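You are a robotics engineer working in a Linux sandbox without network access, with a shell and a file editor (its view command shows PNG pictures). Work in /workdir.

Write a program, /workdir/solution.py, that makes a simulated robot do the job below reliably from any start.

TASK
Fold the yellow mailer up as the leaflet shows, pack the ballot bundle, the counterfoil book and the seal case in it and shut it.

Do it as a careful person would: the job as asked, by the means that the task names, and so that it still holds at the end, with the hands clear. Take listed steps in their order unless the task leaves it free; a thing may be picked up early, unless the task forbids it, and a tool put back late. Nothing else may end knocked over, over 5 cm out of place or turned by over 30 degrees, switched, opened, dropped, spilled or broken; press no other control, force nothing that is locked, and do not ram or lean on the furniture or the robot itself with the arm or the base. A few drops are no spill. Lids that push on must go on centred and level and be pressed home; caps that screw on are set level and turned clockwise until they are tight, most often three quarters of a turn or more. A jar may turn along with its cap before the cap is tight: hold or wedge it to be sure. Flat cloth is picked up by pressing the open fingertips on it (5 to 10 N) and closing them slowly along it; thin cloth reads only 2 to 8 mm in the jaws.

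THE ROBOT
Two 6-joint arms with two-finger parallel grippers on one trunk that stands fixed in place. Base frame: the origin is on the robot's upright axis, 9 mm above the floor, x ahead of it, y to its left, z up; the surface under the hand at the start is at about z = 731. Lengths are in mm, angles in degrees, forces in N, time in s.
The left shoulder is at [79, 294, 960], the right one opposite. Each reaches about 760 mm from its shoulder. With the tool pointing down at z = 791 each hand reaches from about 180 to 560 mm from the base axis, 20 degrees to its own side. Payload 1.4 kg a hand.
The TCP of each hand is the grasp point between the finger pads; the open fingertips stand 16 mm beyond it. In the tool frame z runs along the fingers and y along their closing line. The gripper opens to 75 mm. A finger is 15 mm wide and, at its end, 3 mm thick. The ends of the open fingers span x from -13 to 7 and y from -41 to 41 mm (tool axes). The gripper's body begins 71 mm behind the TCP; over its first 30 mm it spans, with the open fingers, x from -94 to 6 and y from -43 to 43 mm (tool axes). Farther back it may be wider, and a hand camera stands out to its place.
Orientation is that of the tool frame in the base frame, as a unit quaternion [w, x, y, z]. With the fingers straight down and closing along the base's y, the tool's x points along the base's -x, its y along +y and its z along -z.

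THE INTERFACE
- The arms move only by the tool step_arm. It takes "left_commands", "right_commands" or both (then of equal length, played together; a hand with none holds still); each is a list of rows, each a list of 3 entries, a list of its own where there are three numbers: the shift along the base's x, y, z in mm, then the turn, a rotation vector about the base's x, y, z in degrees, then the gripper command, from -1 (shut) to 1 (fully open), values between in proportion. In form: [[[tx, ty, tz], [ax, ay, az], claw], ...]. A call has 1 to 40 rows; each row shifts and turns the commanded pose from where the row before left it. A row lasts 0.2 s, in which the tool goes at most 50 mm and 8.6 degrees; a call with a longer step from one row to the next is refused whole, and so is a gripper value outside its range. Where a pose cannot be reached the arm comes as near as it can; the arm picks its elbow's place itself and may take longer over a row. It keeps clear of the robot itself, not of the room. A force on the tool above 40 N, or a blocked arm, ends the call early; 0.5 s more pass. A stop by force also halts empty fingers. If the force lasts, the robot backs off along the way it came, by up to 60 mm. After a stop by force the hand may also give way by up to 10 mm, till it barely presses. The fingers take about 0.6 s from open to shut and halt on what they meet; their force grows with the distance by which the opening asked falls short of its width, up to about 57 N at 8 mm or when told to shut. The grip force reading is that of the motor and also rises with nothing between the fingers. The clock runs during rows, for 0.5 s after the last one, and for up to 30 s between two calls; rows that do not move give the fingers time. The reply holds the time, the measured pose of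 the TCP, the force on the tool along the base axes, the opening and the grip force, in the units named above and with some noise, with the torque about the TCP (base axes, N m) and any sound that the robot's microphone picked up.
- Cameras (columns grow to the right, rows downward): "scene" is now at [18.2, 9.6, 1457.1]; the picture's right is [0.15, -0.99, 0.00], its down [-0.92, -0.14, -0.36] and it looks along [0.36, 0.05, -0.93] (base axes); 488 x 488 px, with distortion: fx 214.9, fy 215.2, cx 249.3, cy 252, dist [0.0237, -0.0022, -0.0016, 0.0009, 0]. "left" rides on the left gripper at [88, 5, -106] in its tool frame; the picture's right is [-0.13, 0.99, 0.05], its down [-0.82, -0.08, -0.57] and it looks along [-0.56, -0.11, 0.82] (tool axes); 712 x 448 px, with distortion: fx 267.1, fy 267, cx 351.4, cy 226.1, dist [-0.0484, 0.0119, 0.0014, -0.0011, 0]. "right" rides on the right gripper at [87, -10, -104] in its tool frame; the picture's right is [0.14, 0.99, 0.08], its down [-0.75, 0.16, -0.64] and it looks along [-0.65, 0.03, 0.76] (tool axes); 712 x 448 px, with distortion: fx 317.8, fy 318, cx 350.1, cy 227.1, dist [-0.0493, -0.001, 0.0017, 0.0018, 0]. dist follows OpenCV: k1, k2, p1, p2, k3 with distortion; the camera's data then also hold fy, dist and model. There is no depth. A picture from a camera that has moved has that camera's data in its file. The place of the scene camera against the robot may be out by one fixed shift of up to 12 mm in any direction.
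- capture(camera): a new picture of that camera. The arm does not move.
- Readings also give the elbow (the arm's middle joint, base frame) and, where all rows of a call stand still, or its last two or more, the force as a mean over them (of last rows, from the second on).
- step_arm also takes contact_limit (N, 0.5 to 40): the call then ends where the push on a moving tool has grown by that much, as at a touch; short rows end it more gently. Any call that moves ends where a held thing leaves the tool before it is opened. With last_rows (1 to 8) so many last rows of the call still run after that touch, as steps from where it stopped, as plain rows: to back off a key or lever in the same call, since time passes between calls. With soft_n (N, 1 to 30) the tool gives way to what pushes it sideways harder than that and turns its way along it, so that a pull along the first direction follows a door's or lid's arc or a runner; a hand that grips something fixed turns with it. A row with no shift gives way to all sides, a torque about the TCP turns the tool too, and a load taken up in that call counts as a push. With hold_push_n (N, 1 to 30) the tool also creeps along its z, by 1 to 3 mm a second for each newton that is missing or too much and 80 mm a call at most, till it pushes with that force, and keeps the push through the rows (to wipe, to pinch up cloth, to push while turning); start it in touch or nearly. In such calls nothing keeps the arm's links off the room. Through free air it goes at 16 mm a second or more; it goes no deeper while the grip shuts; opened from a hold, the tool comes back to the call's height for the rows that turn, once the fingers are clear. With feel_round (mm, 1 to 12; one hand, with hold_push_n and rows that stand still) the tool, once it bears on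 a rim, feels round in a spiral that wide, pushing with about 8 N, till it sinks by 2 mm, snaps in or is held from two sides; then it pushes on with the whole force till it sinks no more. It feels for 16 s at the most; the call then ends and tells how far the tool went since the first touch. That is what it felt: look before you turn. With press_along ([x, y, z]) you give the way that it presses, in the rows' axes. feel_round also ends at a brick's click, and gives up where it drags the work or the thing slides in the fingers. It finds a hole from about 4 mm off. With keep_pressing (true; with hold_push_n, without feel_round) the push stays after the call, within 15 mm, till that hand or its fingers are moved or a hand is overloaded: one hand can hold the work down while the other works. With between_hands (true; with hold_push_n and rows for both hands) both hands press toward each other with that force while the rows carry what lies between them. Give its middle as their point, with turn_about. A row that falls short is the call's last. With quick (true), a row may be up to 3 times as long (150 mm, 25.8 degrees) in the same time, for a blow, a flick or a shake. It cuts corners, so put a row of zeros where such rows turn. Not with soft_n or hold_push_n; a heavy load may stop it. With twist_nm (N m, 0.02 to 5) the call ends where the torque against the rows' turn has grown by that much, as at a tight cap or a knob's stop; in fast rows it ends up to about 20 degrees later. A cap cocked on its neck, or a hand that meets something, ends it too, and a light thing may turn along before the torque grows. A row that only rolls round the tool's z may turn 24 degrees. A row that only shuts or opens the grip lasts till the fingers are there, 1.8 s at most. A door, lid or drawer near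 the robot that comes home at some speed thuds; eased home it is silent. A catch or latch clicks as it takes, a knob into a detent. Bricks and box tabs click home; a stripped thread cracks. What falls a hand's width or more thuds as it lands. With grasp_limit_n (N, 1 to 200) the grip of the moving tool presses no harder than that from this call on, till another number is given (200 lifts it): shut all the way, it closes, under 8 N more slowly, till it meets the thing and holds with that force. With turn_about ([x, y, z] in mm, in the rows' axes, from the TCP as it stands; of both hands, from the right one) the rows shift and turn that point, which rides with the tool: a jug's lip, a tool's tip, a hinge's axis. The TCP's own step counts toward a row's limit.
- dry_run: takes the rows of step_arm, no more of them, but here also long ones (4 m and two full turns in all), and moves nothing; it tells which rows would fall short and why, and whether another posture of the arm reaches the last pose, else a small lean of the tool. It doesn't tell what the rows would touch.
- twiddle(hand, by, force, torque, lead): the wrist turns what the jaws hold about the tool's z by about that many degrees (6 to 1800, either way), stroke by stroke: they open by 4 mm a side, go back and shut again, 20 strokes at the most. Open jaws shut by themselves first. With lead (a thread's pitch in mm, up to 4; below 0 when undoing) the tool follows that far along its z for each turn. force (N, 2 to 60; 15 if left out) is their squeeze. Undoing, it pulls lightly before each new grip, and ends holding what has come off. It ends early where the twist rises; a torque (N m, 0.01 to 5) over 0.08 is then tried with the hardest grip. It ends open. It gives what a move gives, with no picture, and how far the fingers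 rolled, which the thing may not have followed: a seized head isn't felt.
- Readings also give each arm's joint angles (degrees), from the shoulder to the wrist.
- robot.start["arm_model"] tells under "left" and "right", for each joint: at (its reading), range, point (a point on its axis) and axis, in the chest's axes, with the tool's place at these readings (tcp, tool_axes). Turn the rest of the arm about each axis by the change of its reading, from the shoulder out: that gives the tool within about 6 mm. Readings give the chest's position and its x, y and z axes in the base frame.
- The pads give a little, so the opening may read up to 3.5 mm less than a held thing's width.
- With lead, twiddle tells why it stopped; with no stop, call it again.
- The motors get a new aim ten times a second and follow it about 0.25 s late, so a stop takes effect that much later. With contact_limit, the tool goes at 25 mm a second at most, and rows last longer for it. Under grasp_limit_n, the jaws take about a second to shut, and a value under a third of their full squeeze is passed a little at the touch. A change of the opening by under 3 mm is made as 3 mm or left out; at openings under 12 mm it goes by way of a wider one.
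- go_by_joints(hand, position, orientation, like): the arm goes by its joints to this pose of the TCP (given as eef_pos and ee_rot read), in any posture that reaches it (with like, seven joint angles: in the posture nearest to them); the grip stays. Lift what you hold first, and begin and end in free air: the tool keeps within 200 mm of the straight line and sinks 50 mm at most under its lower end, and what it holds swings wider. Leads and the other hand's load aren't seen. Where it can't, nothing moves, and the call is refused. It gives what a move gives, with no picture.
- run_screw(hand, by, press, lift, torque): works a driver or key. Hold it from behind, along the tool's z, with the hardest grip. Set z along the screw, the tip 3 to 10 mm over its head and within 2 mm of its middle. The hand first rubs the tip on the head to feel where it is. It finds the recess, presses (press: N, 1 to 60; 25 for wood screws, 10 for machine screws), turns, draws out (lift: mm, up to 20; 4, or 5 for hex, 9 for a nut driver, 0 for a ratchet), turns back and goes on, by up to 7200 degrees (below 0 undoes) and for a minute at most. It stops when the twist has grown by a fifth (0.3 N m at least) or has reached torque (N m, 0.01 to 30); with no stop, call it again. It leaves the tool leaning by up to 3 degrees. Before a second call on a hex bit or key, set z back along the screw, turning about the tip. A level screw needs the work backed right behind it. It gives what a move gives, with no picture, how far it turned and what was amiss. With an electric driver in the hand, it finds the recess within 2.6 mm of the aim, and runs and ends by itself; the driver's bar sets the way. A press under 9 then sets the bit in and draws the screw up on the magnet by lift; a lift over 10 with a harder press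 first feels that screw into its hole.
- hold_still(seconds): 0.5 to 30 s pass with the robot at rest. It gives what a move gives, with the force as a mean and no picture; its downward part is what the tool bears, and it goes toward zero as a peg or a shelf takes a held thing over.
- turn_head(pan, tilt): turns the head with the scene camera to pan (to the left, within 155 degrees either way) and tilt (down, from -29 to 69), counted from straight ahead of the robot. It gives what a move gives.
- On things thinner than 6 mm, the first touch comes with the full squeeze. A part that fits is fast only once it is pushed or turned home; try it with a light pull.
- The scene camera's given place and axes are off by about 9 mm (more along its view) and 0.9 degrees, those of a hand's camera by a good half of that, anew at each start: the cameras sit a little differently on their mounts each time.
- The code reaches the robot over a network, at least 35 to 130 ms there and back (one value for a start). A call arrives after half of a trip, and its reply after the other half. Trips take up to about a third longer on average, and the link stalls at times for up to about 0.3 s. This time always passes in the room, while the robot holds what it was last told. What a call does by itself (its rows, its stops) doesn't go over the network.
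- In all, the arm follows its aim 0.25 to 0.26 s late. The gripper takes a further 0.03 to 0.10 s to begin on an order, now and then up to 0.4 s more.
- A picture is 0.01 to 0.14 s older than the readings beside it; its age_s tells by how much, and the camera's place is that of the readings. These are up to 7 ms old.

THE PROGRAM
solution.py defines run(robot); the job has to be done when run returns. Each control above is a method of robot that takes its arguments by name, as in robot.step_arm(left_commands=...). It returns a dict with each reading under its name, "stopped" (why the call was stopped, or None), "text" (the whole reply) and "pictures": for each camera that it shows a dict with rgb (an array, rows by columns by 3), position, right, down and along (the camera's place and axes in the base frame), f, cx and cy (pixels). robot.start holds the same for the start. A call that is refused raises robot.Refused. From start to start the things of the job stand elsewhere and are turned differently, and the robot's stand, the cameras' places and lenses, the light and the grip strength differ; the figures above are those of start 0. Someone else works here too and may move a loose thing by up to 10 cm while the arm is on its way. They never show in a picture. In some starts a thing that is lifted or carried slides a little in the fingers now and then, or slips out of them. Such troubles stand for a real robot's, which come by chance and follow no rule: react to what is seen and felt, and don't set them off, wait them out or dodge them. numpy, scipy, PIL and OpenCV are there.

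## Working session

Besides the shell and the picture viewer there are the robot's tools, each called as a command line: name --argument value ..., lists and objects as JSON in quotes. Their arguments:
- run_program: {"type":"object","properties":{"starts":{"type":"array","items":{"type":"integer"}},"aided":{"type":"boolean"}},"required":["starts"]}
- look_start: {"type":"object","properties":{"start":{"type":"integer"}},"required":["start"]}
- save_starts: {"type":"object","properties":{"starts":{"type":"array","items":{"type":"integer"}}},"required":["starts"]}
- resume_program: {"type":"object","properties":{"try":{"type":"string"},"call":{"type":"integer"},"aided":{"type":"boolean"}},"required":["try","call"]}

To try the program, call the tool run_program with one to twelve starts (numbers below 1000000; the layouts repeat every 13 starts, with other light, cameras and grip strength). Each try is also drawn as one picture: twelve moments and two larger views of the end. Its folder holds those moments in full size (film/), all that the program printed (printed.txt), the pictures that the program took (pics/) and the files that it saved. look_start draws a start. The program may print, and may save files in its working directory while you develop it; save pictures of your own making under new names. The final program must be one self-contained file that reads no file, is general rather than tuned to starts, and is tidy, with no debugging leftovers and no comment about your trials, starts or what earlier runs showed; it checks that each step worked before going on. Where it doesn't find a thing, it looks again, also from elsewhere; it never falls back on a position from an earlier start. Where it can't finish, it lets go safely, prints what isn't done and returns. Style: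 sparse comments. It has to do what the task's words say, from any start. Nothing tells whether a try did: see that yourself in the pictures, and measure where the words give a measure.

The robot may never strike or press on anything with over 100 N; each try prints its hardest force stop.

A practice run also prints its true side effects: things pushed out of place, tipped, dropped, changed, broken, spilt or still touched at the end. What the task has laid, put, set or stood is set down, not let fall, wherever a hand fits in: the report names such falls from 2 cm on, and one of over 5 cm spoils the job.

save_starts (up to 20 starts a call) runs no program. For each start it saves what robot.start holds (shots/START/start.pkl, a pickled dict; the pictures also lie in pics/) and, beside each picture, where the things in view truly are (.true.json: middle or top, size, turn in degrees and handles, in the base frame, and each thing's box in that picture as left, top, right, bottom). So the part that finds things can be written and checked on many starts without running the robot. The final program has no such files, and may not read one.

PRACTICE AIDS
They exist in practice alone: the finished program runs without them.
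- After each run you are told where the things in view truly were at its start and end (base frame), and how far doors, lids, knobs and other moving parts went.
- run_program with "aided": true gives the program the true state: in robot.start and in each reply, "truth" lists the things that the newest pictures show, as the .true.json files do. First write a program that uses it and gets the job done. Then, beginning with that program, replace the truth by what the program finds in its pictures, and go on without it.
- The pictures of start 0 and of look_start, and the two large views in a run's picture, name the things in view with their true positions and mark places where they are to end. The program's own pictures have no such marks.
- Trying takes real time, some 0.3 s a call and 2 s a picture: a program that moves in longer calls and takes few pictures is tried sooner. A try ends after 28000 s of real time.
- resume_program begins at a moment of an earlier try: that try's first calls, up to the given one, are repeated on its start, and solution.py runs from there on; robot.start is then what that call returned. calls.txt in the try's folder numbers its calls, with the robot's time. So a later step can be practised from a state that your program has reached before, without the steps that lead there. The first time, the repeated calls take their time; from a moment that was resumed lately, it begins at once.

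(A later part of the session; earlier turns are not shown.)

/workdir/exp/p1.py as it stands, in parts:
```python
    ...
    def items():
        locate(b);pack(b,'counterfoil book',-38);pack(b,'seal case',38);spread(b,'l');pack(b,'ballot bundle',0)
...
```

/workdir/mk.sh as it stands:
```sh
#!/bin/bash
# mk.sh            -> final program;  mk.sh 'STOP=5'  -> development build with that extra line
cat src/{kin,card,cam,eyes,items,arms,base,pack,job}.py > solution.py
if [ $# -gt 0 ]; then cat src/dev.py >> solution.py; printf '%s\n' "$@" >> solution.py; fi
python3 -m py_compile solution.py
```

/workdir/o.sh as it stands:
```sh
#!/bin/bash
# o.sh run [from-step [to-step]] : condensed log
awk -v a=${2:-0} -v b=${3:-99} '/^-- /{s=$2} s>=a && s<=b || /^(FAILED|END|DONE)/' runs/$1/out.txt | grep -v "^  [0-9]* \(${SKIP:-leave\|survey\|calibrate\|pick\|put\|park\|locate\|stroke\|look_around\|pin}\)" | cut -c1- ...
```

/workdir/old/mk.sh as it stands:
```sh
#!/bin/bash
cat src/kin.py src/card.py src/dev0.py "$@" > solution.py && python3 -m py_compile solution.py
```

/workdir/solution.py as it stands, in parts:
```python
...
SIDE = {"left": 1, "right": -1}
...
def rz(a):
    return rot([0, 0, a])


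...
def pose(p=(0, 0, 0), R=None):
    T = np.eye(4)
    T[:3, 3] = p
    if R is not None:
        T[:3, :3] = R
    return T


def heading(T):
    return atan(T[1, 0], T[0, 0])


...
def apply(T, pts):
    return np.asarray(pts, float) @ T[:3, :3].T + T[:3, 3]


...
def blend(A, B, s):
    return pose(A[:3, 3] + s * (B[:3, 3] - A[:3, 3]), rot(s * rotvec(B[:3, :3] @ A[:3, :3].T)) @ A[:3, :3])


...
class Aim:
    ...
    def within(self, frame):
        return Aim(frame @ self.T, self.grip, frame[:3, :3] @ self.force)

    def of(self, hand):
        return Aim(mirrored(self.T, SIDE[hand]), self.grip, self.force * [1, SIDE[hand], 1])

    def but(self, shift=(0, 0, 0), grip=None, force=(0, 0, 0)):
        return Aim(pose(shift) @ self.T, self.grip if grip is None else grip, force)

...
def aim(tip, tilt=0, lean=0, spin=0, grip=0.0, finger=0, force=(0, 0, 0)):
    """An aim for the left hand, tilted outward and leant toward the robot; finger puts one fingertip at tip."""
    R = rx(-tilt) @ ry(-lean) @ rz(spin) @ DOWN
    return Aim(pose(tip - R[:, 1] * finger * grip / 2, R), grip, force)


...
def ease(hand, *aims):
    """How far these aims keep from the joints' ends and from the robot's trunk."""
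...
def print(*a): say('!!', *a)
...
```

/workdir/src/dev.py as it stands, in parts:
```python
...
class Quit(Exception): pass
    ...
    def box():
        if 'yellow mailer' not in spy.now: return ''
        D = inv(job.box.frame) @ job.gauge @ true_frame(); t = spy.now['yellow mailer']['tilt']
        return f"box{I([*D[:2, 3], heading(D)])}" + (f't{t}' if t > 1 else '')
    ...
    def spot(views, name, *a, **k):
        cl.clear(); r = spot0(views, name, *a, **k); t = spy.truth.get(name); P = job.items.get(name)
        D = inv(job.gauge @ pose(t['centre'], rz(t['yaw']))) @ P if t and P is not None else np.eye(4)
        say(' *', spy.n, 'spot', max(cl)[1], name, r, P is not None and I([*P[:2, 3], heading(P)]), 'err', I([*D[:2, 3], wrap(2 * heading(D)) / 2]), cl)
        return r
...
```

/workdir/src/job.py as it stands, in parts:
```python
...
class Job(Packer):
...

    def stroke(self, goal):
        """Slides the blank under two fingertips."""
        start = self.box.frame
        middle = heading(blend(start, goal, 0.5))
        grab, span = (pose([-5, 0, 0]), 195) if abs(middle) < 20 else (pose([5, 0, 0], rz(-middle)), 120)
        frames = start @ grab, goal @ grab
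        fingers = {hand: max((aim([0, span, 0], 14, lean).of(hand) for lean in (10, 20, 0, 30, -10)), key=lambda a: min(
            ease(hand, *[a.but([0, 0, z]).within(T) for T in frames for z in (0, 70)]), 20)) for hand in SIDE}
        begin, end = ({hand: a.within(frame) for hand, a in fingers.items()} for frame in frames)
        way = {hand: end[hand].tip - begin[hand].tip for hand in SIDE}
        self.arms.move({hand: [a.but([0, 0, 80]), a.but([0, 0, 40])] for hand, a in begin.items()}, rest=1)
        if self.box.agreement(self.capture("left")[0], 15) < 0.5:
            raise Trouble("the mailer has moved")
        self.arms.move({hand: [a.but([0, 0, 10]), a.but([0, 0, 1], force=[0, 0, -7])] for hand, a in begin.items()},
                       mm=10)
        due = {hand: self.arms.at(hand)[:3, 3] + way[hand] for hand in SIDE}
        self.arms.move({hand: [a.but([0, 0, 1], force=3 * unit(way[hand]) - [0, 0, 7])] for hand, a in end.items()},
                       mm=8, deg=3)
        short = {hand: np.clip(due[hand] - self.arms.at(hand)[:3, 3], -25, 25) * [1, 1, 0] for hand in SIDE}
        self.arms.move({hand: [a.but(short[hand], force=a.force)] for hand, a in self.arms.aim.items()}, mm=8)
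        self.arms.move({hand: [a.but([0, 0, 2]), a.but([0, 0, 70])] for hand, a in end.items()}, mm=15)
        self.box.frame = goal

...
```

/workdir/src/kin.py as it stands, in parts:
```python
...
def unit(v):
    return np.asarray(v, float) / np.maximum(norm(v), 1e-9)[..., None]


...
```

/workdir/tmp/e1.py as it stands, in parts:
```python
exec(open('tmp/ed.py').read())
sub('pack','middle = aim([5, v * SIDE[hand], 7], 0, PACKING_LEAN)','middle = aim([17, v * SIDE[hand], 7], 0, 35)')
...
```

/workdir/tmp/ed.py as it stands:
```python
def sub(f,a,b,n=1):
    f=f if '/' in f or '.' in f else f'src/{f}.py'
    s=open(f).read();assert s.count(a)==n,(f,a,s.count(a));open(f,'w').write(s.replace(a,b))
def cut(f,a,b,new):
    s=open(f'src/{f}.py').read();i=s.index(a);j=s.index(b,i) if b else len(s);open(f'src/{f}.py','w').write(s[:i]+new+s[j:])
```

```bash
cd /workdir && SKIP='survey\|let_go' ./o.sh 110_start311 2 2 | head -120
```

```text
-- 2 lay the mailer straight
  51 stroke l[-115 1 40]e[0 1 -1]F[0 1 2]g0 r[125 1 40]e[2 1 2]F[1 0 1]g0 box[0 0 0] 
  53 stroke l[-115 1 1]e[-3 -6 -3]F[-1 -1 8]g0 r[125 1 1]e[5 5 0]F[1 0 9]g0 box[0 0 0] 
  54 stroke l[-195 -72 1]e[-6 -4 -3]F[1 2 5]g0 r[45 74 1]e[6 -6 3]F[1 -4 7]g0 box[-59 -49 1] 
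  55 stroke l[-193 -74 1]e[-8 -5 -3]F[0 2 5]g0 r[43 86 1]e[6 -14 3]F[2 -4 7]g0 box[-61 -51 1] 
  56 stroke l[-195 -72 70]e[-2 3 2]F[0 0 -1]g0 r[45 74 70]e[2 -3 0]F[1 0 -1]g0 box[-61 -51 0] 
 * 60 see 0.98 [432 120 -89] box[-1 0 -1]
  61 stroke l[-110 34 40]e[0 2 -1]F[-1 0 0]g0 r[120 34 40]e[-2 2 -3]F[-1 -1 1]g0 box[-1 0 -1] 
  63 stroke l[-110 34 1]e[-4 -7 -3]F[-2 -2 7]g0 r[120 34 1]e[2 6 1]F[1 1 14]g0 box[-1 0 -1] 
  65 stroke l[-125 -80 1]e[-6 4 -2]F[-1 4 6]g0 r[108 22 1]e[3 10 1]F[5 6 10]g0 box[-14 -16 8] 
  66 stroke l[-123 -90 1]e[-7 2 -2]F[-1 5 4]g0 r[107 18 1]e[1 12 1]F[3 4 8]g0 box[-17 -19 11] 
  67 stroke l[-125 -80 70]e[-2 3 1]F[0 -1 -2]g0 r[108 22 70]e[-1 2 0]F[0 -1 -2]g0 box[-17 -19 11] 
 * 71 see 0.20 [390 133 -58] box[9 21 -19]
 * 71 see 0.98 [413 136 -78] box[0 0 0]
  72 stroke l[-96 64 40]e[0 1 0]F[-1 1 1]g0 r[106 64 40]e[-1 3 -4]F[0 -1 1]g0 box[0 0 0] 
  74 stroke l[-96 64 1]e[-2 -5 -3]F[0 1 7]g0 r[106 64 1]e[2 7 1]F[1 0 10]g0 box[0 0 0] 
  76 stroke l[-107 -66 1]e[-4 -5 -2]F[1 4 3]g0 r[130 34 1]e[-4 12 0]F[-3 7 9]g0 box[1 -10 14] 
  77 stroke l[-106 -65 1]e[-4 -7 -2]F[-1 3 4]g0 r[136 28 1]e[-8 16 0]F[-2 7 7]g0 box[2 -10 14] 
  78 stroke l[-107 -66 70]e[1 5 4]F[0 2 -2]g0 r[130 34 70]e[-3 1 -1]F[0 -1 -1]g0 box[2 -10 14] 
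 * 82 see 0.17 [368 112 -39] box[16 37 -24]
 * 82 see 0.98 [404 130 -63] box[-1 0 0]
  83 stroke l[-83 82 40]e[1 1 -1]F[0 0 0]g0 r[93 82 40]e[-2 -1 -1]F[1 -1 1]g0 box[-1 0 0] 
  85 stroke l[-83 82 1]e[-4 -4 -3]F[-1 1 9]g0 r[93 82 1]e[1 5 1]F[2 1 13]g0 box[-1 0 0] 
  87 stroke l[-117 -25 1]e[-1 2 -2]F[2 4 5]g0 r[119 69 1]e[-4 7 1]F[-4 4 8]g0 box[0 -17 13] 
  88 stroke l[-120 -31 1]e[1 3 -1]F[2 3 4]g0 r[124 67 1]e[-6 7 1]F[-2 3 7]g0 box[0 -18 14] 
  89 stroke l[-117 -25 70]e[4 5 0]F[-1 0 -1]g0 r[119 69 70]e[-2 -1 0]F[1 0 -1]g0 box[0 -18 14] 
 * 93 see 0.15 [357 111 -30] box[22 25 -19]
 * 93 see 0.97 [389 121 -49] box[-1 0 -1]
  94 stroke l[-66 97 40]e[2 4 -1]F[1 0 1]g0 r[76 97 40]e[-1 2 -3]F[0 2 2]g0 box[-1 0 -1] 
  96 stroke l[-66 97 1]e[-6 -2 -3]F[0 0 10]g0 r[76 97 1]e[-1 6 1]F[2 2 13]g0 box[-1 0 -1] 
  98 stroke l[-110 22 1]e[-4 2 -1]F[3 3 4]g0 r[101 92 1]e[-5 5 0]F[-3 3 8]g0 box[-10 -21 15] 
  99 stroke l[-111 19 1]e[-4 -1 -1]F[3 4 4]g0 r[106 93 1]e[-6 4 1]F[-3 0 8]g0 box[-10 -22 17] 
  100 stroke l[-110 22 70]e[3 5 1]F[0 0 -1]g0 r[101 92 70]e[-1 -1 -1]F[1 -1 -2]g0 box[-10 -23 17] 
 * 104 see 0.97 [365 113 -31] box[0 0 0]
  105 stroke l[-5 195 40]e[1 1 5]F[0 0 1]g0 r[-5 195 40]e[-2 4 1]F[1 0 1]g0 box[0 0 0] 
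  >> 107 ["right hand out of reach, approached as far as the arm can: row 7 (row 7: the arm would meet the robot's body; short by 7.0 mm and 1.0 degrees)"]
  107 stroke l[-5 195 1]e[-3 1 -3]F[-1 0 7]g0 r[-6 202 2]e[0 0 0]F[0 1 6]g0 box[0 0 0] 
!! slide the mailer: a pose is out of reach
  >> 109 ["right hand out of reach, approached as far as the arm can: row 1 (row 1: the arm would meet the robot's body; short by 10.0 mm and 1.0 degrees)"]
 * 117 see 0.97 [363 111 -31] box[-1 0 0]
  118 stroke l[-5 195 40]e[3 1 -1]F[0 1 0]g0 r[-5 195 40]e[2 0 -1]F[1 -1 1]g0 box[-1 0 0] 
  >> 120 ["right hand out of reach, approached as far as the arm can: row 6 (row 6: the arm would meet the robot's body; short by 4.0 mm and 1.0 degrees)"]
  120 stroke l[-5 195 3]e[-4 -1 -5]F[-1 0 5]g0 r[-5 200 2]e[0 0 0]F[1 1 7]g0 box[-1 0 0] 
!! slide the mailer: a pose is out of reach
  >> 122 ["right hand out of reach, approached as far as the arm can: row 1 (row 1: the arm would meet the robot's body; short by 8.0 mm and 1.0 degrees)"]
 * 130 see 0.98 [363 110 -31] box[-1 0 -1]
  131 stroke l[-5 195 40]e[1 -1 -1]F[-1 0 1]g0 r[-5 195 40]e[1 -2 1]F[1 0 1]g0 box[-1 0 -1] 
  >> 133 ["right hand out of reach, approached as far as the arm can: row 7 (row 7: the arm would meet the robot's body; short by 6.0 mm and 1.0 degrees)"]
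  133 stroke l[-5 195 1]e[-4 -1 -3]F[-1 -1 7]g0 r[-4 201 2]e[0 0 0]F[1 0 5]g0 box[-1 0 -1] 
!! slide the mailer: a pose is out of reach
  >> 135 ["right hand out of reach, approached as far as the arm can: row 1 (row 1: the arm would meet the robot's body; short by 5.0 mm and 1.0 degrees)"]
 * 143 see 0.97 [362 109 -31] box[-1 0 -1]
  144 stroke l[-5 195 40]e[-1 0 0]F[0 0 0]g0 r[-5 195 40]e[1 -3 1]F[1 1 1]g0 box[-1 0 -1] 
  >> 146 ["right hand out of reach, approached as far as the arm can: row 7 (row 7: the arm would meet the robot's body; short by 7.0 mm and 1.0 degrees)"]
  146 stroke l[-5 195 1]e[-6 -1 -3]F[0 0 7]g0 r[-4 198 2]e[0 0 0]F[1 1 8]g0 box[-1 0 -1] 
!! slide the mailer: a pose is out of reach
  >> 148 ["right hand out of reach, approached as far as the arm can: row 1 (row 1: the arm would meet the robot's body; short by 5.0 mm and 1.0 degrees)"]
 * 156 see 0.98 [361 108 -31] box[-1 1 -1]
  157 stroke l[-5 195 40]e[-2 3 0]F[0 1 -1]g0 r[-5 195 40]e[2 -1 4]F[0 0 1]g0 box[-1 1 -1] 
  >> 159 ["right hand out of reach, approached as far as the arm can: row 7 (row 7: the arm would meet the robot's body; short by 4.0 mm and 1.0 degrees)"]
  159 stroke l[-5 195 1]e[-4 1 -3]F[0 1 9]g0 r[-2 202 2]e[0 0 0]F[1 2 7]g0 box[-1 1 -1] 
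!! slide the mailer: a pose is out of reach
  >> 161 ["right hand out of reach, approached as far as the arm can: row 1 (row 1: the arm would meet the robot's body; short by 4.0 mm and 1.0 degrees)"]
 * 169 see 0.98 [361 108 -31] box[-1 0 -1]
  170 stroke l[-5 195 40]e[-1 1 -1]F[0 0 1]g0 r[-5 195 40]e[1 -8 3]F[-1 1 1]g0 box[-1 0 -1] 
  172 stroke l[-5 195 1]e[-6 0 -3]F[0 0 7]g0 r[-5 195 1]e[2 4 1]F[0 2 7]g0 box[-1 0 -1] 
  173 stroke l[-71 94 1]e[-8 -4 -2]F[2 3 4]g0 r[141 234 1]e[12 -6 -1]F[-3 1 4]g0 box[35 -51 27] 
  174 stroke l[-68 98 1]e[-13 -8 -2]F[0 1 7]g0 r[130 244 1]e[23 -16 -1]F[-1 -3 2]g0 box[35 -51 27] 
  175 stroke l[-71 94 70]e[0 1 0]F[1 0 -1]g0 r[141 234 70]e[9 -8 6]F[1 -1 -1]g0 box[35 -51 27] 
 * 179 see 0.98 [365 45 -3] box[0 1 -1]
  180 stroke l[-5 195 40]e[-3 0 -1]F[0 0 1]g0 r[-5 195 40]e[7 -4 4]F[0 0 0]g0 box[0 1 -1] 
  182 stroke l[-5 195 1]e[-11 4 -2]F[-2 0 10]g0 r[-5 195 1]e[-2 4 0]F[1 0 8]g0 box[0 1 -1] 
  183 stroke l[-26 179 1]e[-8 6 -1]F[4 2 3]g0 r[8 210 1]e[-3 1 0]F[-3 -1 5]g0 box[-2 -8 3] 
  184 stroke l[-28 177 1]e[-9 5 -1]F[2 3 4]g0 r[9 212 1]e[-1 1 0]F[-3 -1 4]g0 box[-3 -10 4] 
  185 stroke l[-26 179 70]e[2 3 0]F[0 0 0]g0 r[8 210 70]e[8 -5 6]F[0 -1 -1]g0 box[-3 -11 4] 
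 * 189 see 0.99 [362 33 1] box[0 1 0]
== 2 call 190 t=281
DONE
END  wall 277
```

```bash
cd /workdir && ./mk.sh && cat > tmp/st1.py <<'E'
import sys; sys.path.insert(0,'.')
from solution import *
np.set_printoptions(precision=0,suppress=True)
for start,goal in ((pose([363,110,735],rz(-31)),pose([360,30,735],rz(2))),(pose([363,110,749],rz(-31)),pose([360,30,749],rz(2))),(pose([305,-95,746],rz(13)),pose([360,0,746],rz(0))),(pose([413,3,735],rz(31)),pose([360,0,735],rz(0))),(pose([408,133,741],rz(-22)),pose([360,0,741],rz(0))),(pose([328,6,733],rz(7)),pose([360,0,733],rz(0)))):
  middle=heading(blend(start,goal,.5)); print('##',start[:3,3],round(heading(start)))
  for grab,span in ((pose([-5,0,0]),195),(pose([5,0,0],rz(-middle)),120)):
    frames=start@grab,goal@grab
    for hand in SIDE:
        print(span,hand,apply(frames[0],[0,span*SIDE[hand],0]),[round(ease(hand,*[aim([0,span,0],14,lean).of(hand).but([0,0,z]).within(T) for T in frames for z in (0,70)])) for lean in (-20,-10,0,10,20,30)])
E
python tmp/st1.py; cat src/card.py | head -80
```

```text
## [363. 110. 735.] -31
195 left [459. 280. 735.] [-19, 5, 21, 35, 30, 16]
195 right [258. -55. 735.] [21, 9, -14, -30, -30, -30]
120 left [401. 222. 735.] [7, 22, 37, 28, 12, 1]
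120 right [333.  -8. 735.] [-1, 20, 37, 30, 15, 3]
## [363. 110. 749.] -31
195 left [459. 280. 749.] [-21, 2, 18, 33, 30, 16]
195 right [258. -55. 749.] [18, 20, -1, -20, -30, -30]
120 left [401. 222. 749.] [5, 20, 34, 29, 12, 1]
120 right [333.  -8. 749.] [-3, 17, 34, 31, 15, 3]
## [305. -95. 746.] 13
195 left [256.  94. 746.] [20, 18, -4, -23, -30, -30]
195 right [ 344. -286.  746.] [17, 28, 40, 46, 35, 20]
120 left [296.  25. 746.] [12, 28, 22, -5, -23, -30]
120 right [ 323. -213.  746.] [23, 35, 47, 28, 9, -6]
## [413.   3. 735.] 31
195 left [308. 168. 735.] [22, 36, 29, 11, -2, -11]
195 right [ 509. -167.  735.] [-74, -39, -3, 28, 35, 23]
120 left [385. 121. 735.] [4, 22, 38, 54, 46, 38]
120 right [ 449. -110.  735.] [-23, 7, 29, 30, 14, 2]
## [408. 133. 741.] -22
195 left [476. 316. 741.] [-24, -3, 17, 33, 35, 23]
195 right [330. -46. 741.] [21, 35, 48, 29, 14, 3]
120 left [436. 249. 741.] [-2, 16, 32, 39, 22, 10]
120 right [390.  13. 741.] [9, 25, 40, 55, 51, 40]
## [328.   6. 733.] 7
195 left [299. 199. 733.] [23, 36, 20, -3, -20, -29]
195 right [ 347. -188.  733.] [22, 35, 48, 46, 33, 18]
120 left [326. 126. 733.] [18, 33, 47, 24, 7, -7]
120 right [ 340. -113.  733.] [24, 37, 51, 42, 24, 10]


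def blank():
    """The mailer's panels: parent, point and axis of the crease, and outline when flat.

    The box frame lies in the middle of the bottom, with x toward the lid and y to the left."""
    def whole(half):
        return half + [(u, -v) for u, v in half[::-1]]

    panels = {"bottom": (None, None, None, whole([(-66.5, 108.3), (66.5, 108.3)]))}
    for name, parent, u, half in (
            ("front", "bottom", -66.5, [(-128.6, 3), (-132, 8), (-139.1, 10.5), (-139.1, 105), (-66.5, 105)]),
            ("back", "bottom", 66.5, [(66.5, 105), (139.3, 105)]),
            ("lid", "back", 139.3, [(139.3, 96.7), (268.7, 96.7)]),
            ("tuck", "lid", 268.7, [(268.7, 92.5), (318, 92), (330, 85), (335.4, 73)])):
        panels[name] = (parent, vec(u, 0, 0), vec(0, -np.sign(u), 0), whole(half))
    ear = [(69.5, 105), (71, 167), (121.3, 167), (134.7, 142), (137.2, 105)]
    for hand, side in SIDE.items():
        for name, parent, outline in (
                ("front ear", "front", [(-u, v) for u, v in ear[::-1]]),
                ("back ear", "back", ear),
                ("outer", "bottom", [(-67.9, 108.3), (-67.9, 181.3), (67.9, 181.3), (67.9, 108.3)]),
                ("top", hand + " outer", [(-65, 181.3), (-63.8, 188.2), (63.8, 188.2), (65, 181.3)]),
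                ("inner", hand + " top", [(-63.8, 188.2), (-60.8, 258.7), (60.8, 258.7), (63.8, 188.2)]),
                ("wing", "lid", [(142, 96.7), (145.2, 113), (154.8, 128), (167.5, 140.5), (181.3, 151),
                                 (196.5, 160.7), (239.7, 160.7), (262.3, 96.7)])):
            panels[f"{hand} {name}"] = (parent, vec(0, side * outline[0][1], 0), vec(side, 0, 0),
                                        [(u, side * v) for u, v in outline[::side]])
    return {k: (p, at, axis, np.c_[outline, np.zeros(len(outline))]) for k, (p, at, axis, outline) in panels.items()}


PANELS = blank()
NAMES = list(PANELS)
CREASES = NAMES[1:]


def hangs_on(name, crease):
    return name == crease or (name is not None and hangs_on(PANELS[name][0], crease))


def panel_map():
    """The flat blank as a picture of panel numbers, one pixel to the millimetre."""
    cells = np.full((700, 700), 255, np.uint8)
    for number, (*_, outline) in enumerate(PANELS.values()):
        cv2.fillPoly(cells, [np.round(outline[:, :2] + 350).astype(np.int32)], number)
    return cells


def rim_points():
    """Rows of panel number, place, outward direction and whether the point lies on a crease."""
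    rows = []
    for number, (*_, outline) in enumerate(PANELS.values()):
        turning = np.sign(cv2.contourArea(outline[:, :2].astype(np.float32), True))
        for a, b in zip(outline, np.roll(outline, -1, 0)):
            out, count = turning * unit(np.cross(b - a, [0, 0, 1])), int(norm(b - a) / 5)
            for k in range(count if count > 1 else 0):
                p = a + (b - a) * (k + 0.5) / count
                crease = any(NAMES[number] in (name, parent) and norm(np.cross(p - at, axis)) < 0.1
                             for name, (parent, at, axis, _) in PANELS.items() if parent)
                if not (abs(p[1]) > 258 and 18 < abs(p[0]) < 50):
                    rows.append((number, *p, *out, crease))
    return np.array(rows)


CARRIES = np.array([[hangs_on(name, crease) for name in NAMES] for crease in CREASES])
PANEL_MAP = panel_map()
RIM = rim_points()


def folded(frame, angles):
    """Where each panel is, as the move that takes it there from the flat blank."""
    places = {"bottom": frame}
    for name, (parent, at, axis, _) in PANELS.items():
        if parent:
            places[name] = places[parent] @ about(at, axis * angles[name])
    return np.array(list(places.values()))


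def cast(places, eye, rays):
    """How far along each ray each panel is met."""
```

```bash
cd /workdir && cat > tmp/e.py <<'E'
exec(open('tmp/ed.py').read())
cut('job','''        start = self.box.frame
        middle = heading(blend(start, goal, 0.5))''','''        way = {hand: end[hand].tip''','''        def comfort(hand, finger):
            return min(ease(hand, *[finger.but([0, 0, z]).within(T) for T in frames for z in (0, 70)]), 25)

        frames = self.box.frame, goal
        middle = heading(blend(*frames, 0.5))
        wide, narrow = (195, pose([-5, 0, 0])), (120, pose([5, 0, 0], rz(-middle)))
        grabs = [wide] if self.box.fold["front"] > 45 else [wide, narrow] if abs(middle) < 20 else [narrow]
        spots = [aim([0, span, 0], 14, lean).of(hand).within(grab) for span, grab in grabs for lean in (10, 20, 0, 30, -10, -20)]
        begin, end = ({hand: a.within(frame) for hand, a in fingers.items()} for frame in frames)
''')
E
cat tmp/ed.py
```

```text
def sub(f,a,b,n=1):
    f=f if '/' in f or '.' in f else f'src/{f}.py'
    s=open(f).read();assert s.count(a)==n,(f,a,s.count(a));open(f,'w').write(s.replace(a,b))
def cut(f,a,b,new):
    s=open(f'src/{f}.py').read();i=s.index(a);j=s.index(b,i) if b else len(s);open(f'src/{f}.py','w').write(s[:i]+new+s[j:])
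```

```bash
cd /workdir && cat > tmp/e.py <<'E'
exec(open('tmp/ed.py').read())
cut('job','''    def stroke(self, goal):''','''        way = {hand: end[hand].tip''','''    def touch(self, hand, *frames):
        """Where a fingertip can stay on the blank between two poses: on its side wall or, in a turn, nearer in."""
        middle = heading(blend(*frames, 0.5))
        wide, narrow = (195, pose([-5, 0, 0])), (120, pose([5, 0, 0], rz(-middle)))
        grabs = [wide] if self.box.fold["front"] > 45 else [wide, narrow] if abs(middle) < 20 else [narrow]
        spots = [aim([0, span, 0], 14, lean).of(hand).within(grab)
                 for span, grab in grabs for lean in (10, 20, 0, 30, -10, -20)]
        return max(spots, key=lambda spot: min(
            ease(hand, *[spot.but([0, 0, z]).within(frame) for frame in frames for z in (0, 70)]), 25))

    def stroke(self, goal):
        """Slides the blank under two fingertips."""
        spots = {hand: self.touch(hand, self.box.frame, goal) for hand in SIDE}
        begin, end = ({hand: a.within(frame) for hand, a in spots.items()} for frame in (self.box.frame, goal))
''')
sub('job','force=[0, 0, -7])] for hand, a in begin','force=[0, 0, -PRESS])] for hand, a in begin')
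sub('job','force=3 * unit(way[hand]) - [0, 0, 7])','force=DRAG * unit(way[hand]) - [0, 0, PRESS])')
E
python tmp/e.py && ./mk.sh 'STOP=3' 'PRESS=11;DRAG=5' && grep == runs/110_start*/out.txt
```

```text
runs/110_start207/out.txt:== 0 call 17 t=28
runs/110_start207/out.txt:== 1 call 50 t=78
runs/110_start207/out.txt:== 2 call 148 t=223
runs/110_start311/out.txt:== 0 call 17 t=29
runs/110_start311/out.txt:== 1 call 50 t=81
runs/110_start311/out.txt:== 2 call 190 t=281
```

resume_program --try "110_start311" --call 50 --aided true

```text
start 311: the program ran to its end; ended at 211 s after 92 calls; force stops 0; side effects: none; picture: runs/111_start311/film.png
truly, at the start (base frame, mm): yellow mailer middle [477.0, 59.0, 735.0], turned -179.0 degrees; ballot bundle middle [525.0, -356.0, 741.0], turned -140.0 degrees; yellow mailer inside top [477.0, 55.0, 736.0], turned -179.0 degrees; counterfoil book middle [527.0, 286.0, 741.0], turned 53.0 degrees; seal case middle [451.0, 454.0, 741.0], turned -140.0 degrees; yellow mailer right back ear middle [343.0, -44.0, 735.0], turned to 0.0 degrees (shut 90.0, open 0.0); yellow mailer right inner wall middle [253.0, 57.0, 735.0], turned to 0.0 degrees (shut 90.0, open 0.0); yellow mailer right wall top middle [292.0, 57.0, 735.0], turned to 0.0 degrees (shut 90.0, open 0.0); yellow mailer right lid wing middle [355.0, -147.0, 735.0], turned to 0.0 degrees (shut 90.0, open 0.0); yellow mailer right outer wall middle [332.0, 58.0, 735.0], turned to -0.0 degrees (shut 90.0, open 0.0); yellow mailer right front ear middle [341.0, 160.0, 735.0], turned to -0.0 degrees (shut 90.0, open 0.0); yellow mailer back wall middle [478.0, -44.0, 735.0], turned to -0.0 degrees (shut 90.0, open 0.0); yellow mailer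 lid middle [479.0, -145.0, 735.0], turned to 0.0 degrees (shut 90.0, open 0.0); yellow mailer front wall middle [476.0, 162.0, 735.0], turned to 0.0 degrees (shut 90.0, open 0.0); yellow mailer tuck flap middle [481.0, -243.0, 735.0], turned to -0.0 degrees (shut 90.0, open 0.0); yellow mailer left back ear middle [613.0, -41.0, 735.0], turned to 0.0 degrees (shut 90.0, open 0.0)
truly, at the end (base frame, mm): yellow mailer middle [353.0, 31.0, 735.0], turned -88.0 degrees; ballot bundle middle [525.0, -356.0, 741.0], turned -140.0 degrees; yellow mailer inside top [357.0, 31.0, 737.0], turned -88.0 degrees; counterfoil book middle [585.0, 401.0, 741.0], turned 10.0 degrees; seal case middle [480.0, 450.0, 741.0], turned -161.0 degrees; yellow mailer left inner wall middle [347.0, 255.0, 735.0], turned to 0.0 degrees (shut 90.0, open 0.0); yellow mailer left wall top middle [348.0, 216.0, 735.0], turned to -0.0 degrees (shut 90.0, open 0.0); yellow mailer right inner wall middle [359.0, -193.0, 735.0], turned to 0.0 degrees (shut 90.0, open 0.0); yellow mailer left outer wall middle [349.0, 176.0, 735.0], turned to 0.0 degrees (shut 90.0, open 0.0); yellow mailer left front ear middle [248.0, 163.0, 735.0], turned to 0.1 degrees (shut 90.0, open 0.0); yellow mailer right wall top middle [358.0, -154.0, 735.0], turned to -0.0 degrees (shut 90.0, open 0.0); yellow mailer right outer wall middle [357.0, -114.0, 735.0], turned to 0.0 degrees (shut 90.0, open 0.0); yellow mailer right front ear middle [255.0, -107.0, 735.0], turned to 0.0 degrees (shut 90.0, open 0.0); yellow mailer left back ear middle [451.0, 169.0, 735.0], turned to 0.1 degrees (shut 90.0, open 0.0); yellow mailer right back ear middle [459.0, -102.0, 735.0], turned to 0.0 degrees (shut 90.0, open 0.0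); yellow mailer front wall middle [251.0, 28.0, 735.0], turned to 0.0 degrees (shut 90.0, open 0.0)
truly, parts that move: yellow mailer right back ear turns from 90 (shut) to 0 (open) degrees: 0 at the start, 0 to 0.2 on the way, 0 at the end; yellow mailer right inner wall turns from 90 (shut) to 0 (open) degrees: 0 at the start, 0 to 0.2 on the way, 0 at the end; yellow mailer right wall top turns from 90 (shut) to 0 (open) degrees: 0 at the start, -0.2 to 0.2 on the way, -0 at the end; yellow mailer right lid wing turns from 90 (shut) to 0 (open) degrees: 0 at the start, 0 to 0.1 on the way, 0.1 at the end; yellow mailer right outer wall turns from 90 (shut) to 0 (open) degrees: -0 at the start, -0 to -0 on the way, 0 at the end; yellow mailer right front ear turns from 90 (shut) to 0 (open) degrees: -0 at the start, -0 to -0 on the way, 0 at the end; yellow mailer back wall turns from 90 (shut) to 0 (open) degrees: -0 at the start, -0 to -0 on the way, 0 at the end; yellow mailer lid turns from 90 (shut) to 0 (open) degrees: 0 at the start, 0 to 0 on the way, 0 at the end
```

```bash
cd /workdir && SKIP='survey\|let_go' ./o.sh $(ls runs | tail -1) 2 2 | head -70
```

```text
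-- 2 lay the mailer straight
  51 stroke l[-115 1 40]e[0 2 -1]F[0 -1 0]g0 r[125 1 40]e[2 1 2]F[-1 0 0]g0 box[0 0 0] 
  54 stroke l[-115 1 1]e[-4 -6 -4]F[1 0 10]g0 r[125 1 1]e[6 6 -1]F[1 1 14]g0 box[0 0 0] 
  56 stroke l[-195 -72 1]e[-13 -11 -6]F[1 4 10]g0 r[45 74 1]e[8 -4 2]F[5 -2 8]g0 box[-65 -55 2] 
  58 stroke l[-187 -68 1]e[-19 -15 -6]F[0 0 12]g0 r[42 85 1]e[8 -12 2]F[4 -6 11]g0 box[-66 -56 1] 
  59 stroke l[-195 -72 70]e[-4 3 2]F[0 0 0]g0 r[45 74 70]e[2 -3 0]F[0 1 -1]g0 box[-64 -55 1] 
 * 63 see 0.97 [428 123 -88] box[-1 1 -1]
  64 stroke l[-110 35 40]e[1 -2 0]F[0 -1 2]g0 r[120 35 40]e[1 1 -1]F[1 -1 0]g0 box[-1 1 -1] 
  67 stroke l[-110 35 1]e[-4 -8 -4]F[0 -1 11]g0 r[120 35 1]e[6 6 0]F[3 1 16]g0 box[-1 1 -1] 
  70 stroke l[-122 -73 1]e[-8 5 -3]F[0 6 8]g0 r[112 20 1]e[4 12 0]F[3 7 12]g0 box[-14 -15 8] 
  71 stroke l[-118 -86 1]e[-12 5 -3]F[-2 6 9]g0 r[113 15 1]e[1 13 0]F[4 6 12]g0 box[-17 -18 11] 
  72 stroke l[-122 -73 70]e[-2 4 3]F[0 1 -3]g0 r[112 20 70]e[-4 2 1]F[0 -1 0]g0 box[-17 -18 11] 
 * 76 see 0.18 [388 136 -59] box[8 19 -18]
 * 76 see 0.98 [409 138 -76] box[-1 1 -1]
  77 stroke l[-95 66 40]e[1 0 1]F[1 0 0]g0 r[105 66 40]e[1 2 1]F[0 0 1]g0 box[-1 1 -1] 
  80 stroke l[-95 66 1]e[-3 -2 -5]F[-1 2 11]g0 r[105 66 1]e[4 7 1]F[1 0 16]g0 box[-1 1 -1] 
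  82 stroke l[-105 -59 1]e[-6 -1 -3]F[1 6 7]g0 r[134 36 1]e[0 14 0]F[-2 6 12]g0 box[4 -16 15] 
  83 stroke l[-103 -60 1]e[-7 -2 -3]F[-2 6 8]g0 r[138 30 1]e[-2 19 -1]F[-3 7 11]g0 box[4 -16 16] 
  84 stroke l[-105 -59 70]e[-2 4 1]F[0 0 -1]g0 r[134 36 70]e[-4 -2 -1]F[0 0 -1]g0 box[4 -16 16] 
 * 88 see 0.19 [370 116 -38] box[10 26 -22]
 * 88 see 0.98 [395 129 -59] box[-1 0 0]
  89 stroke l[-78 87 40]e[-1 -1 -3]F[-1 -2 1]g0 r[88 87 40]e[-2 3 -1]F[0 0 0]g0 box[-1 0 0] 
  92 stroke l[-78 87 1]e[-6 -4 -4]F[-1 1 13]g0 r[88 87 1]e[0 8 1]F[2 1 17]g0 box[-1 0 0] 
  >> 95 ["left hand out of reach, approached as far as the arm can: row 2 (row 2: the arm would meet the robot's body; short by 9.0 mm and 2.0 degrees)"]
  95 stroke l[-117 -6 -2]e[0 0 0]F[2 6 8]g0 r[118 72 1]e[-4 9 0]F[-6 5 13]g0 box[-2 -19 16] 
!! slide the mailer: a pose is out of reach
 * 105 see 0.19 [391 129 -60] box[-2 -19 19]
 * 105 see 0.97 [373 120 -41] box[-1 1 -1]
  106 stroke l[-56 104 40]e[2 1 -1]F[1 1 0]g0 r[66 104 40]e[0 0 0]F[0 -1 2]g0 box[-1 1 -1] 
  109 stroke l[-56 104 1]e[-5 -1 -3]F[0 2 14]g0 r[66 104 1]e[0 8 1]F[1 2 17]g0 box[-1 0 -1] 
  112 stroke l[-91 48 1]e[-6 3 -3]F[3 6 11]g0 r[98 100 1]e[-2 7 0]F[-5 1 12]g0 box[-6 -18 14] 
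  113 stroke l[-90 44 1]e[-7 3 -2]F[1 5 10]g0 r[99 101 1]e[0 6 0]F[-4 1 11]g0 box[-6 -19 15] 
  114 stroke l[-91 48 70]e[4 6 0]F[0 -1 -2]g0 r[98 100 70]e[0 1 0]F[1 0 -1]g0 box[-6 -19 15] 
 * 118 see 0.98 [356 109 -25] box[0 1 -1]
  119 stroke l[-5 195 40]e[3 -1 -2]F[0 1 0]g0 r[29 118 40]e[2 2 -1]F[1 1 1]g0 box[0 1 -1] 
  122 stroke l[-5 195 1]e[-5 -1 -3]F[-2 0 11]g0 r[29 118 1]e[-3 8 1]F[1 3 15]g0 box[0 1 -1] 
  124 stroke l[-56 102 1]e[-6 -2 -2]F[3 5 10]g0 r[115 162 1]e[-9 8 -1]F[-6 -1 12]g0 box[23 -56 20] 
  125 stroke l[-55 103 1]e[-8 -6 -2]F[1 3 6]g0 r[122 162 1]e[-11 9 -1]F[-5 -1 12]g0 box[24 -59 21] 
  126 stroke l[-56 102 70]e[4 -1 1]F[0 1 -1]g0 r[115 162 70]e[-3 -1 1]F[0 1 -2]g0 box[25 -59 21] 
 * 130 see 0.98 [354 44 -3] box[0 1 -1]
  131 stroke l[-5 195 40]e[-1 -1 0]F[0 -1 1]g0 r[-5 195 40]e[-3 -1 -5]F[0 0 1]g0 box[0 1 -1] 
  133 stroke l[-5 195 1]e[-10 3 -3]F[-1 1 12]g0 r[-5 195 1]e[-9 5 -1]F[-1 2 18]g0 box[0 1 -1] 
  135 stroke l[-15 181 1]e[-6 7 -2]F[3 4 8]g0 r[18 208 1]e[-20 1 -2]F[-6 -2 13]g0 box[2 -5 1] 
  136 stroke l[-19 177 1]e[-8 4 -2]F[4 4 7]g0 r[29 212 1]e[-22 2 -1]F[-5 -2 13]g0 box[4 -10 3] 
  137 stroke l[-15 181 70]e[6 0 1]F[0 0 -1]g0 r[18 208 70]e[1 -3 2]F[0 0 -1]g0 box[5 -10 4] 
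 * 141 see 0.98 [360 32 1] box[-1 1 0]
== 2 call 142 t=211
DONE
END  wall 169
```

```bash
cd /workdir && cat > tmp/e.py <<'E'
exec(open('tmp/ed.py').read())
sub('job','-PRESS]','-7]')
sub('job','DRAG * unit(way[hand]) - [0, 0, PRESS]','3 * unit(way[hand]) - [0, 0, 7]')
E
python tmp/e.py && ./mk.sh && awk 'length>120' solution.py; python -c "import solution" && grep -c "PRESS\|DRAG" solution.py; cp solution.py old/solution_112.py
```

```text
0
```

run_program --starts '[399,400,401,402,403,404,405,406,407,409,410,415]'

```text
start 399: the program ran to its end; ended at 991 s after 514 calls; force stops 0; side effects: none; picture: runs/112_start399/film.png
truly, at the start (base frame, mm): yellow mailer middle [422.0, -108.0, 742.0], turned 27.0 degrees; ballot bundle middle [462.0, 487.0, 748.0], turned -72.0 degrees; yellow mailer inside top [420.0, -105.0, 743.0], turned 27.0 degrees; counterfoil book middle [482.0, -340.0, 748.0], turned -23.0 degrees; seal case middle [609.0, 348.0, 748.0], turned -116.0 degrees; yellow mailer left outer wall middle [292.0, -173.0, 742.0], turned to -0.0 degrees (shut 90.0, open 0.0); yellow mailer left back ear middle [255.0, -77.0, 742.0], turned to 0.0 degrees (shut 90.0, open 0.0); yellow mailer left wall top middle [256.0, -191.0, 742.0], turned to 0.0 degrees (shut 90.0, open 0.0); yellow mailer left inner wall middle [221.0, -208.0, 742.0], turned to 0.0 degrees (shut 90.0, open 0.0); yellow mailer back wall middle [376.0, -16.0, 742.0], turned to -0.0 degrees (shut 90.0, open 0.0); yellow mailer left front ear middle [346.0, -259.0, 742.0], turned to -0.0 degrees (shut 90.0, open 0.0); yellow mailer tuck flap middle [287.0, 162.0, 742.0], turned to -0.0 degrees (shut 90.0, open 0.0); yellow mailer left lid wing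 middle [219.0, 20.0, 742.0], turned to 0.0 degrees (shut 90.0, open 0.0); yellow mailer front wall middle [468.0, -200.0, 742.0], turned to 0.0 degrees (shut 90.0, open 0.0); yellow mailer lid middle [330.0, 75.0, 742.0], turned to -0.0 degrees (shut 90.0, open 0.0); yellow mailer right lid wing middle [442.0, 131.0, 742.0], turned to 0.0 degrees (shut 90.0, open 0.0)
truly, at the end (base frame, mm): yellow mailer middle [411.0, -7.0, 742.0], turned -87.0 degrees; yellow mailer right wall top middle [417.0, -112.0, 815.0], turned to 89.6 degrees (shut 90.0, open 0.0); yellow mailer left wall top middle [405.0, 98.0, 815.0], turned to 90.4 degrees (shut 90.0, open 0.0); yellow mailer right front ear middle [381.0, -114.0, 777.0], turned to 89.6 degrees (shut 90.0, open 0.0); yellow mailer left front ear middle [369.0, 96.0, 777.0], turned to 89.6 degrees (shut 90.0, open 0.0); yellow mailer right outer wall middle [418.0, -115.0, 778.0], turned to 89.6 degrees (shut 90.0, open 0.0); yellow mailer left outer wall middle [405.0, 101.0, 778.0], turned to 89.6 degrees (shut 90.0, open 0.0); yellow mailer right inner wall middle [417.0, -108.0, 779.0], turned to 89.8 degrees (shut 90.0, open 0.0); yellow mailer right lid wing middle [417.0, -103.0, 785.0], turned to 92.4 degrees (shut 90.0, open 0.0); yellow mailer left inner wall middle [405.0, 94.0, 779.0], turned to 89.0 degrees (shut 90.0, open 0.0); yellow mailer left lid wing middle [406.0, 88.0, 785.0], turned to 93.4 degrees (shut 90.0, open 0.0); yellow mailer front wall middle [344.0, -11.0, 778.0], turned to 89.3 degrees (shut 90.0, open 0.0); yellow mailer lid middle [412.0, -7.0, 812.0], turned to 91.0 degrees (shut 90.0, open 0.0); yellow mailer tuck flap middle [347.0, -11.0, 777.0], turned to 88.7 degrees (shut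 90.0, open 0.0); leaflet middle [782.0, -374.0, 873.0], turned -96.0 degrees
truly, parts that move: yellow mailer left outer wall turns from 90 (shut) to 0 (open) degrees: -0 at the start, -0 to 90.4 on the way, 89.6 at the end; yellow mailer left back ear turns from 90 (shut) to 0 (open) degrees: 0 at the start, -29.7 to 156.9 on the way, 89.6 at the end; yellow mailer left wall top turns from 90 (shut) to 0 (open) degrees: 0 at the start, -0.2 to 92.4 on the way, 90.4 at the end; yellow mailer left inner wall turns from 90 (shut) to 0 (open) degrees: 0 at the start, 0 to 110.5 on the way, 89 at the end; yellow mailer back wall turns from 90 (shut) to 0 (open) degrees: -0 at the start, -1 to 149.4 on the way, 91 at the end; yellow mailer left front ear turns from 90 (shut) to 0 (open) degrees: -0 at the start, -72.2 to 171.9 on the way, 89.6 at the end; yellow mailer tuck flap turns from 90 (shut) to 0 (open) degrees: -0 at the start, -0.1 to 140.6 on the way, 88.7 at the end; yellow mailer left lid wing turns from 90 (shut) to 0 (open) degrees: 0 at the start, 0 to 170 on the way, 93.4 at the end

start 400: the program ran to its end; ended at 972 s after 515 calls; force stops 0; side effects: none; picture: runs/112_start400/film.png
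truly, at the start (base frame, mm): yellow mailer middle [423.0, 74.0, 735.0], turned 138.0 degrees; ballot bundle middle [580.0, 318.0, 742.0], turned 157.0 degrees; yellow mailer inside top [420.0, 71.0, 737.0], turned 138.0 degrees; counterfoil book middle [425.0, -389.0, 742.0], turned -175.0 degrees; seal case middle [436.0, 374.0, 742.0], turned 131.0 degrees; yellow mailer lid middle [285.0, -77.0, 735.0], turned to -0.0 degrees (shut 90.0, open 0.0); yellow mailer right lid wing middle [193.0, 6.0, 735.0], turned to 0.0 degrees (shut 90.0, open 0.0); yellow mailer back wall middle [353.0, -2.0, 735.0], turned to -0.0 degrees (shut 90.0, open 0.0); yellow mailer tuck flap middle [220.0, -150.0, 735.0], turned to -0.0 degrees (shut 90.0, open 0.0); yellow mailer right back ear middle [254.0, 90.0, 735.0], turned to 0.0 degrees (shut 90.0, open 0.0); yellow mailer left lid wing middle [377.0, -161.0, 735.0], turned to 0.0 degrees (shut 90.0, open 0.0); yellow mailer left back ear middle [455.0, -92.0, 735.0], turned to 0.0 degrees (shut 90.0, open 0.0); yellow mailer right outer wall middle [315.0, 172.0, 735.0], turned to -0.0 degrees (shut 90.0, open 0.0); yellow mailer right wall top middle [286.0, 198.0, 735.0], turned to 0.0 degrees (shut 90.0, open 0.0); yellow mailer left outer wall middle [530.0, -23.0, 735.0], turned to -0.0 degrees (shut 90.0, open 0.0); yellow mailer right inner wall middle [256.0, 225.0, 735.0], turned to 0.0 degrees (shut 90.0, open 0.0)
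truly, at the end (base frame, mm): yellow mailer middle [403.0, -1.0, 735.0], turned -85.0 degrees; yellow mailer left wall top middle [394.0, 104.0, 808.0], turned to 90.2 degrees (shut 90.0, open 0.0); yellow mailer right wall top middle [411.0, -106.0, 808.0], turned to 89.8 degrees (shut 90.0, open 0.0); yellow mailer right front ear middle [375.0, -109.0, 771.0], turned to 89.6 degrees (shut 90.0, open 0.0); yellow mailer left front ear middle [357.0, 101.0, 771.0], turned to 89.6 degrees (shut 90.0, open 0.0); yellow mailer left outer wall middle [393.0, 107.0, 772.0], turned to 89.6 degrees (shut 90.0, open 0.0); yellow mailer left inner wall middle [394.0, 100.0, 772.0], turned to 89.3 degrees (shut 90.0, open 0.0); yellow mailer right outer wall middle [412.0, -109.0, 772.0], turned to 89.6 degrees (shut 90.0, open 0.0); yellow mailer left lid wing middle [395.0, 94.0, 778.0], turned to 93.4 degrees (shut 90.0, open 0.0); yellow mailer right inner wall middle [411.0, -102.0, 772.0], turned to 89.6 degrees (shut 90.0, open 0.0); yellow mailer right lid wing middle [411.0, -96.0, 778.0], turned to 93.2 degrees (shut 90.0, open 0.0); yellow mailer front wall middle [336.0, -7.0, 772.0], turned to 89.3 degrees (shut 90.0, open 0.0); yellow mailer lid middle [403.0, -1.0, 806.0], turned to 91.0 degrees (shut 90.0, open 0.0); yellow mailer tuck flap middle [339.0, -6.0, 771.0], turned to 88.7 degrees (shut 90.0, open 0.0); yellow mailer back wall middle [468.0, 4.0, 772.0], turned to 91.0 degrees (shut 90.0, open 0.0); leaflet middle [717.0, -437.0, 866.0], turned -102.0 degrees
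truly, parts that move: yellow mailer lid turns from 90 (shut) to 0 (open) degrees: -0 at the start, -16.2 to 91 on the way, 91 at the end; yellow mailer right lid wing turns from 90 (shut) to 0 (open) degrees: 0 at the start, 0 to 170.2 on the way, 93.2 at the end; yellow mailer back wall turns from 90 (shut) to 0 (open) degrees: -0 at the start, -0.8 to 149.8 on the way, 91 at the end; yellow mailer tuck flap turns from 90 (shut) to 0 (open) degrees: -0 at the start, -0.5 to 138.4 on the way, 88.7 at the end; yellow mailer right back ear turns from 90 (shut) to 0 (open) degrees: 0 at the start, -30.8 to 170.3 on the way, 89.6 at the end; yellow mailer left lid wing turns from 90 (shut) to 0 (open) degrees: 0 at the start, 0 to 170.5 on the way, 93.4 at the end; yellow mailer left back ear turns from 90 (shut) to 0 (open) degrees: 0 at the start, -30.8 to 158.8 on the way, 89.6 at the end; yellow mailer right outer wall turns from 90 (shut) to 0 (open) degrees: -0 at the start, -0 to 90.3 on the way, 89.6 at the end

start 401: the program ran to its end; ended at 948 s after 500 calls; force stops 0; side effects: none; picture: runs/112_start401/film.png
truly, at the start (base frame, mm): yellow mailer middle [418.0, 143.0, 741.0], turned -169.0 degrees; ballot bundle middle [547.0, 353.0, 747.0], turned -20.0 degrees; yellow mailer inside top [419.0, 139.0, 742.0], turned -169.0 degrees; counterfoil book middle [367.0, -268.0, 747.0], turned -141.0 degrees; seal case middle [372.0, 339.0, 747.0], turned 107.0 degrees; yellow mailer right back ear middle [305.0, 18.0, 741.0], turned to 0.0 degrees (shut 90.0, open 0.0); yellow mailer right lid wing middle [335.0, -82.0, 741.0], turned to 0.0 degrees (shut 90.0, open 0.0); yellow mailer right wall top middle [237.0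, 108.0, 741.0], turned to 0.0 degrees (shut 90.0, open 0.0); yellow mailer right outer wall middle [276.0, 115.0, 741.0], turned to -0.0 degrees (shut 90.0, open 0.0); yellow mailer right inner wall middle [198.0, 100.0, 741.0], turned to 0.0 degrees (shut 90.0, open 0.0); yellow mailer right front ear middle [266.0, 217.0, 741.0], turned to -0.0 degrees (shut 90.0, open 0.0); yellow mailer front wall middle [398.0, 244.0, 741.0], turned to 0.0 degrees (shut 90.0, open 0.0); yellow mailer back wall middle [438.0, 42.0, 741.0], turned to -0.0 degrees (shut 90.0, open 0.0); yellow mailer lid middle [457.0, -57.0, 741.0], turned to 0.0 degrees (shut 90.0, open 0.0); yellow mailer tuck flap middle [476.0, -153.0, 741.0], turned to -0.0 degrees (shut 90.0, open 0.0); yellow mailer left front ear middle [531.0, 269.0, 741.0], turned to -0.0 degrees (shut 90.0, open 0.0)
truly, at the end (base frame, mm): yellow mailer middle [411.0, -5.0, 741.0], turned -86.0 degrees; yellow mailer left wall top middle [404.0, 100.0, 814.0], turned to 90.4 degrees (shut 90.0, open 0.0); yellow mailer right wall top middle [418.0, -109.0, 814.0], turned to 89.7 degrees (shut 90.0, open 0.0); yellow mailer right front ear middle [382.0, -112.0, 776.0], turned to 89.6 degrees (shut 90.0, open 0.0); yellow mailer left front ear middle [368.0, 98.0, 776.0], turned to 89.6 degrees (shut 90.0, open 0.0); yellow mailer left outer wall middle [404.0, 104.0, 777.0], turned to 89.6 degrees (shut 90.0, open 0.0); yellow mailer right outer wall middle [419.0, -113.0, 777.0], turned to 89.6 degrees (shut 90.0, open 0.0); yellow mailer left inner wall middle [404.0, 97.0, 778.0], turned to 89.1 degrees (shut 90.0, open 0.0); yellow mailer right inner wall middle [418.0, -106.0, 778.0], turned to 89.8 degrees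 (shut 90.0, open 0.0); yellow mailer left lid wing middle [405.0, 91.0, 784.0], turned to 93.1 degrees (shut 90.0, open 0.0); yellow mailer right lid wing middle [418.0, -99.0, 784.0], turned to 94.1 degrees (shut 90.0, open 0.0); yellow mailer front wall middle [345.0, -9.0, 777.0], turned to 89.3 degrees (shut 90.0, open 0.0); yellow mailer tuck flap middle [348.0, -9.0, 776.0], turned to 88.7 degrees (shut 90.0, open 0.0); yellow mailer lid middle [412.0, -4.0, 811.0], turned to 91.0 degrees (shut 90.0, open 0.0); leaflet middle [717.0, -430.0, 872.0], turned -89.0 degrees
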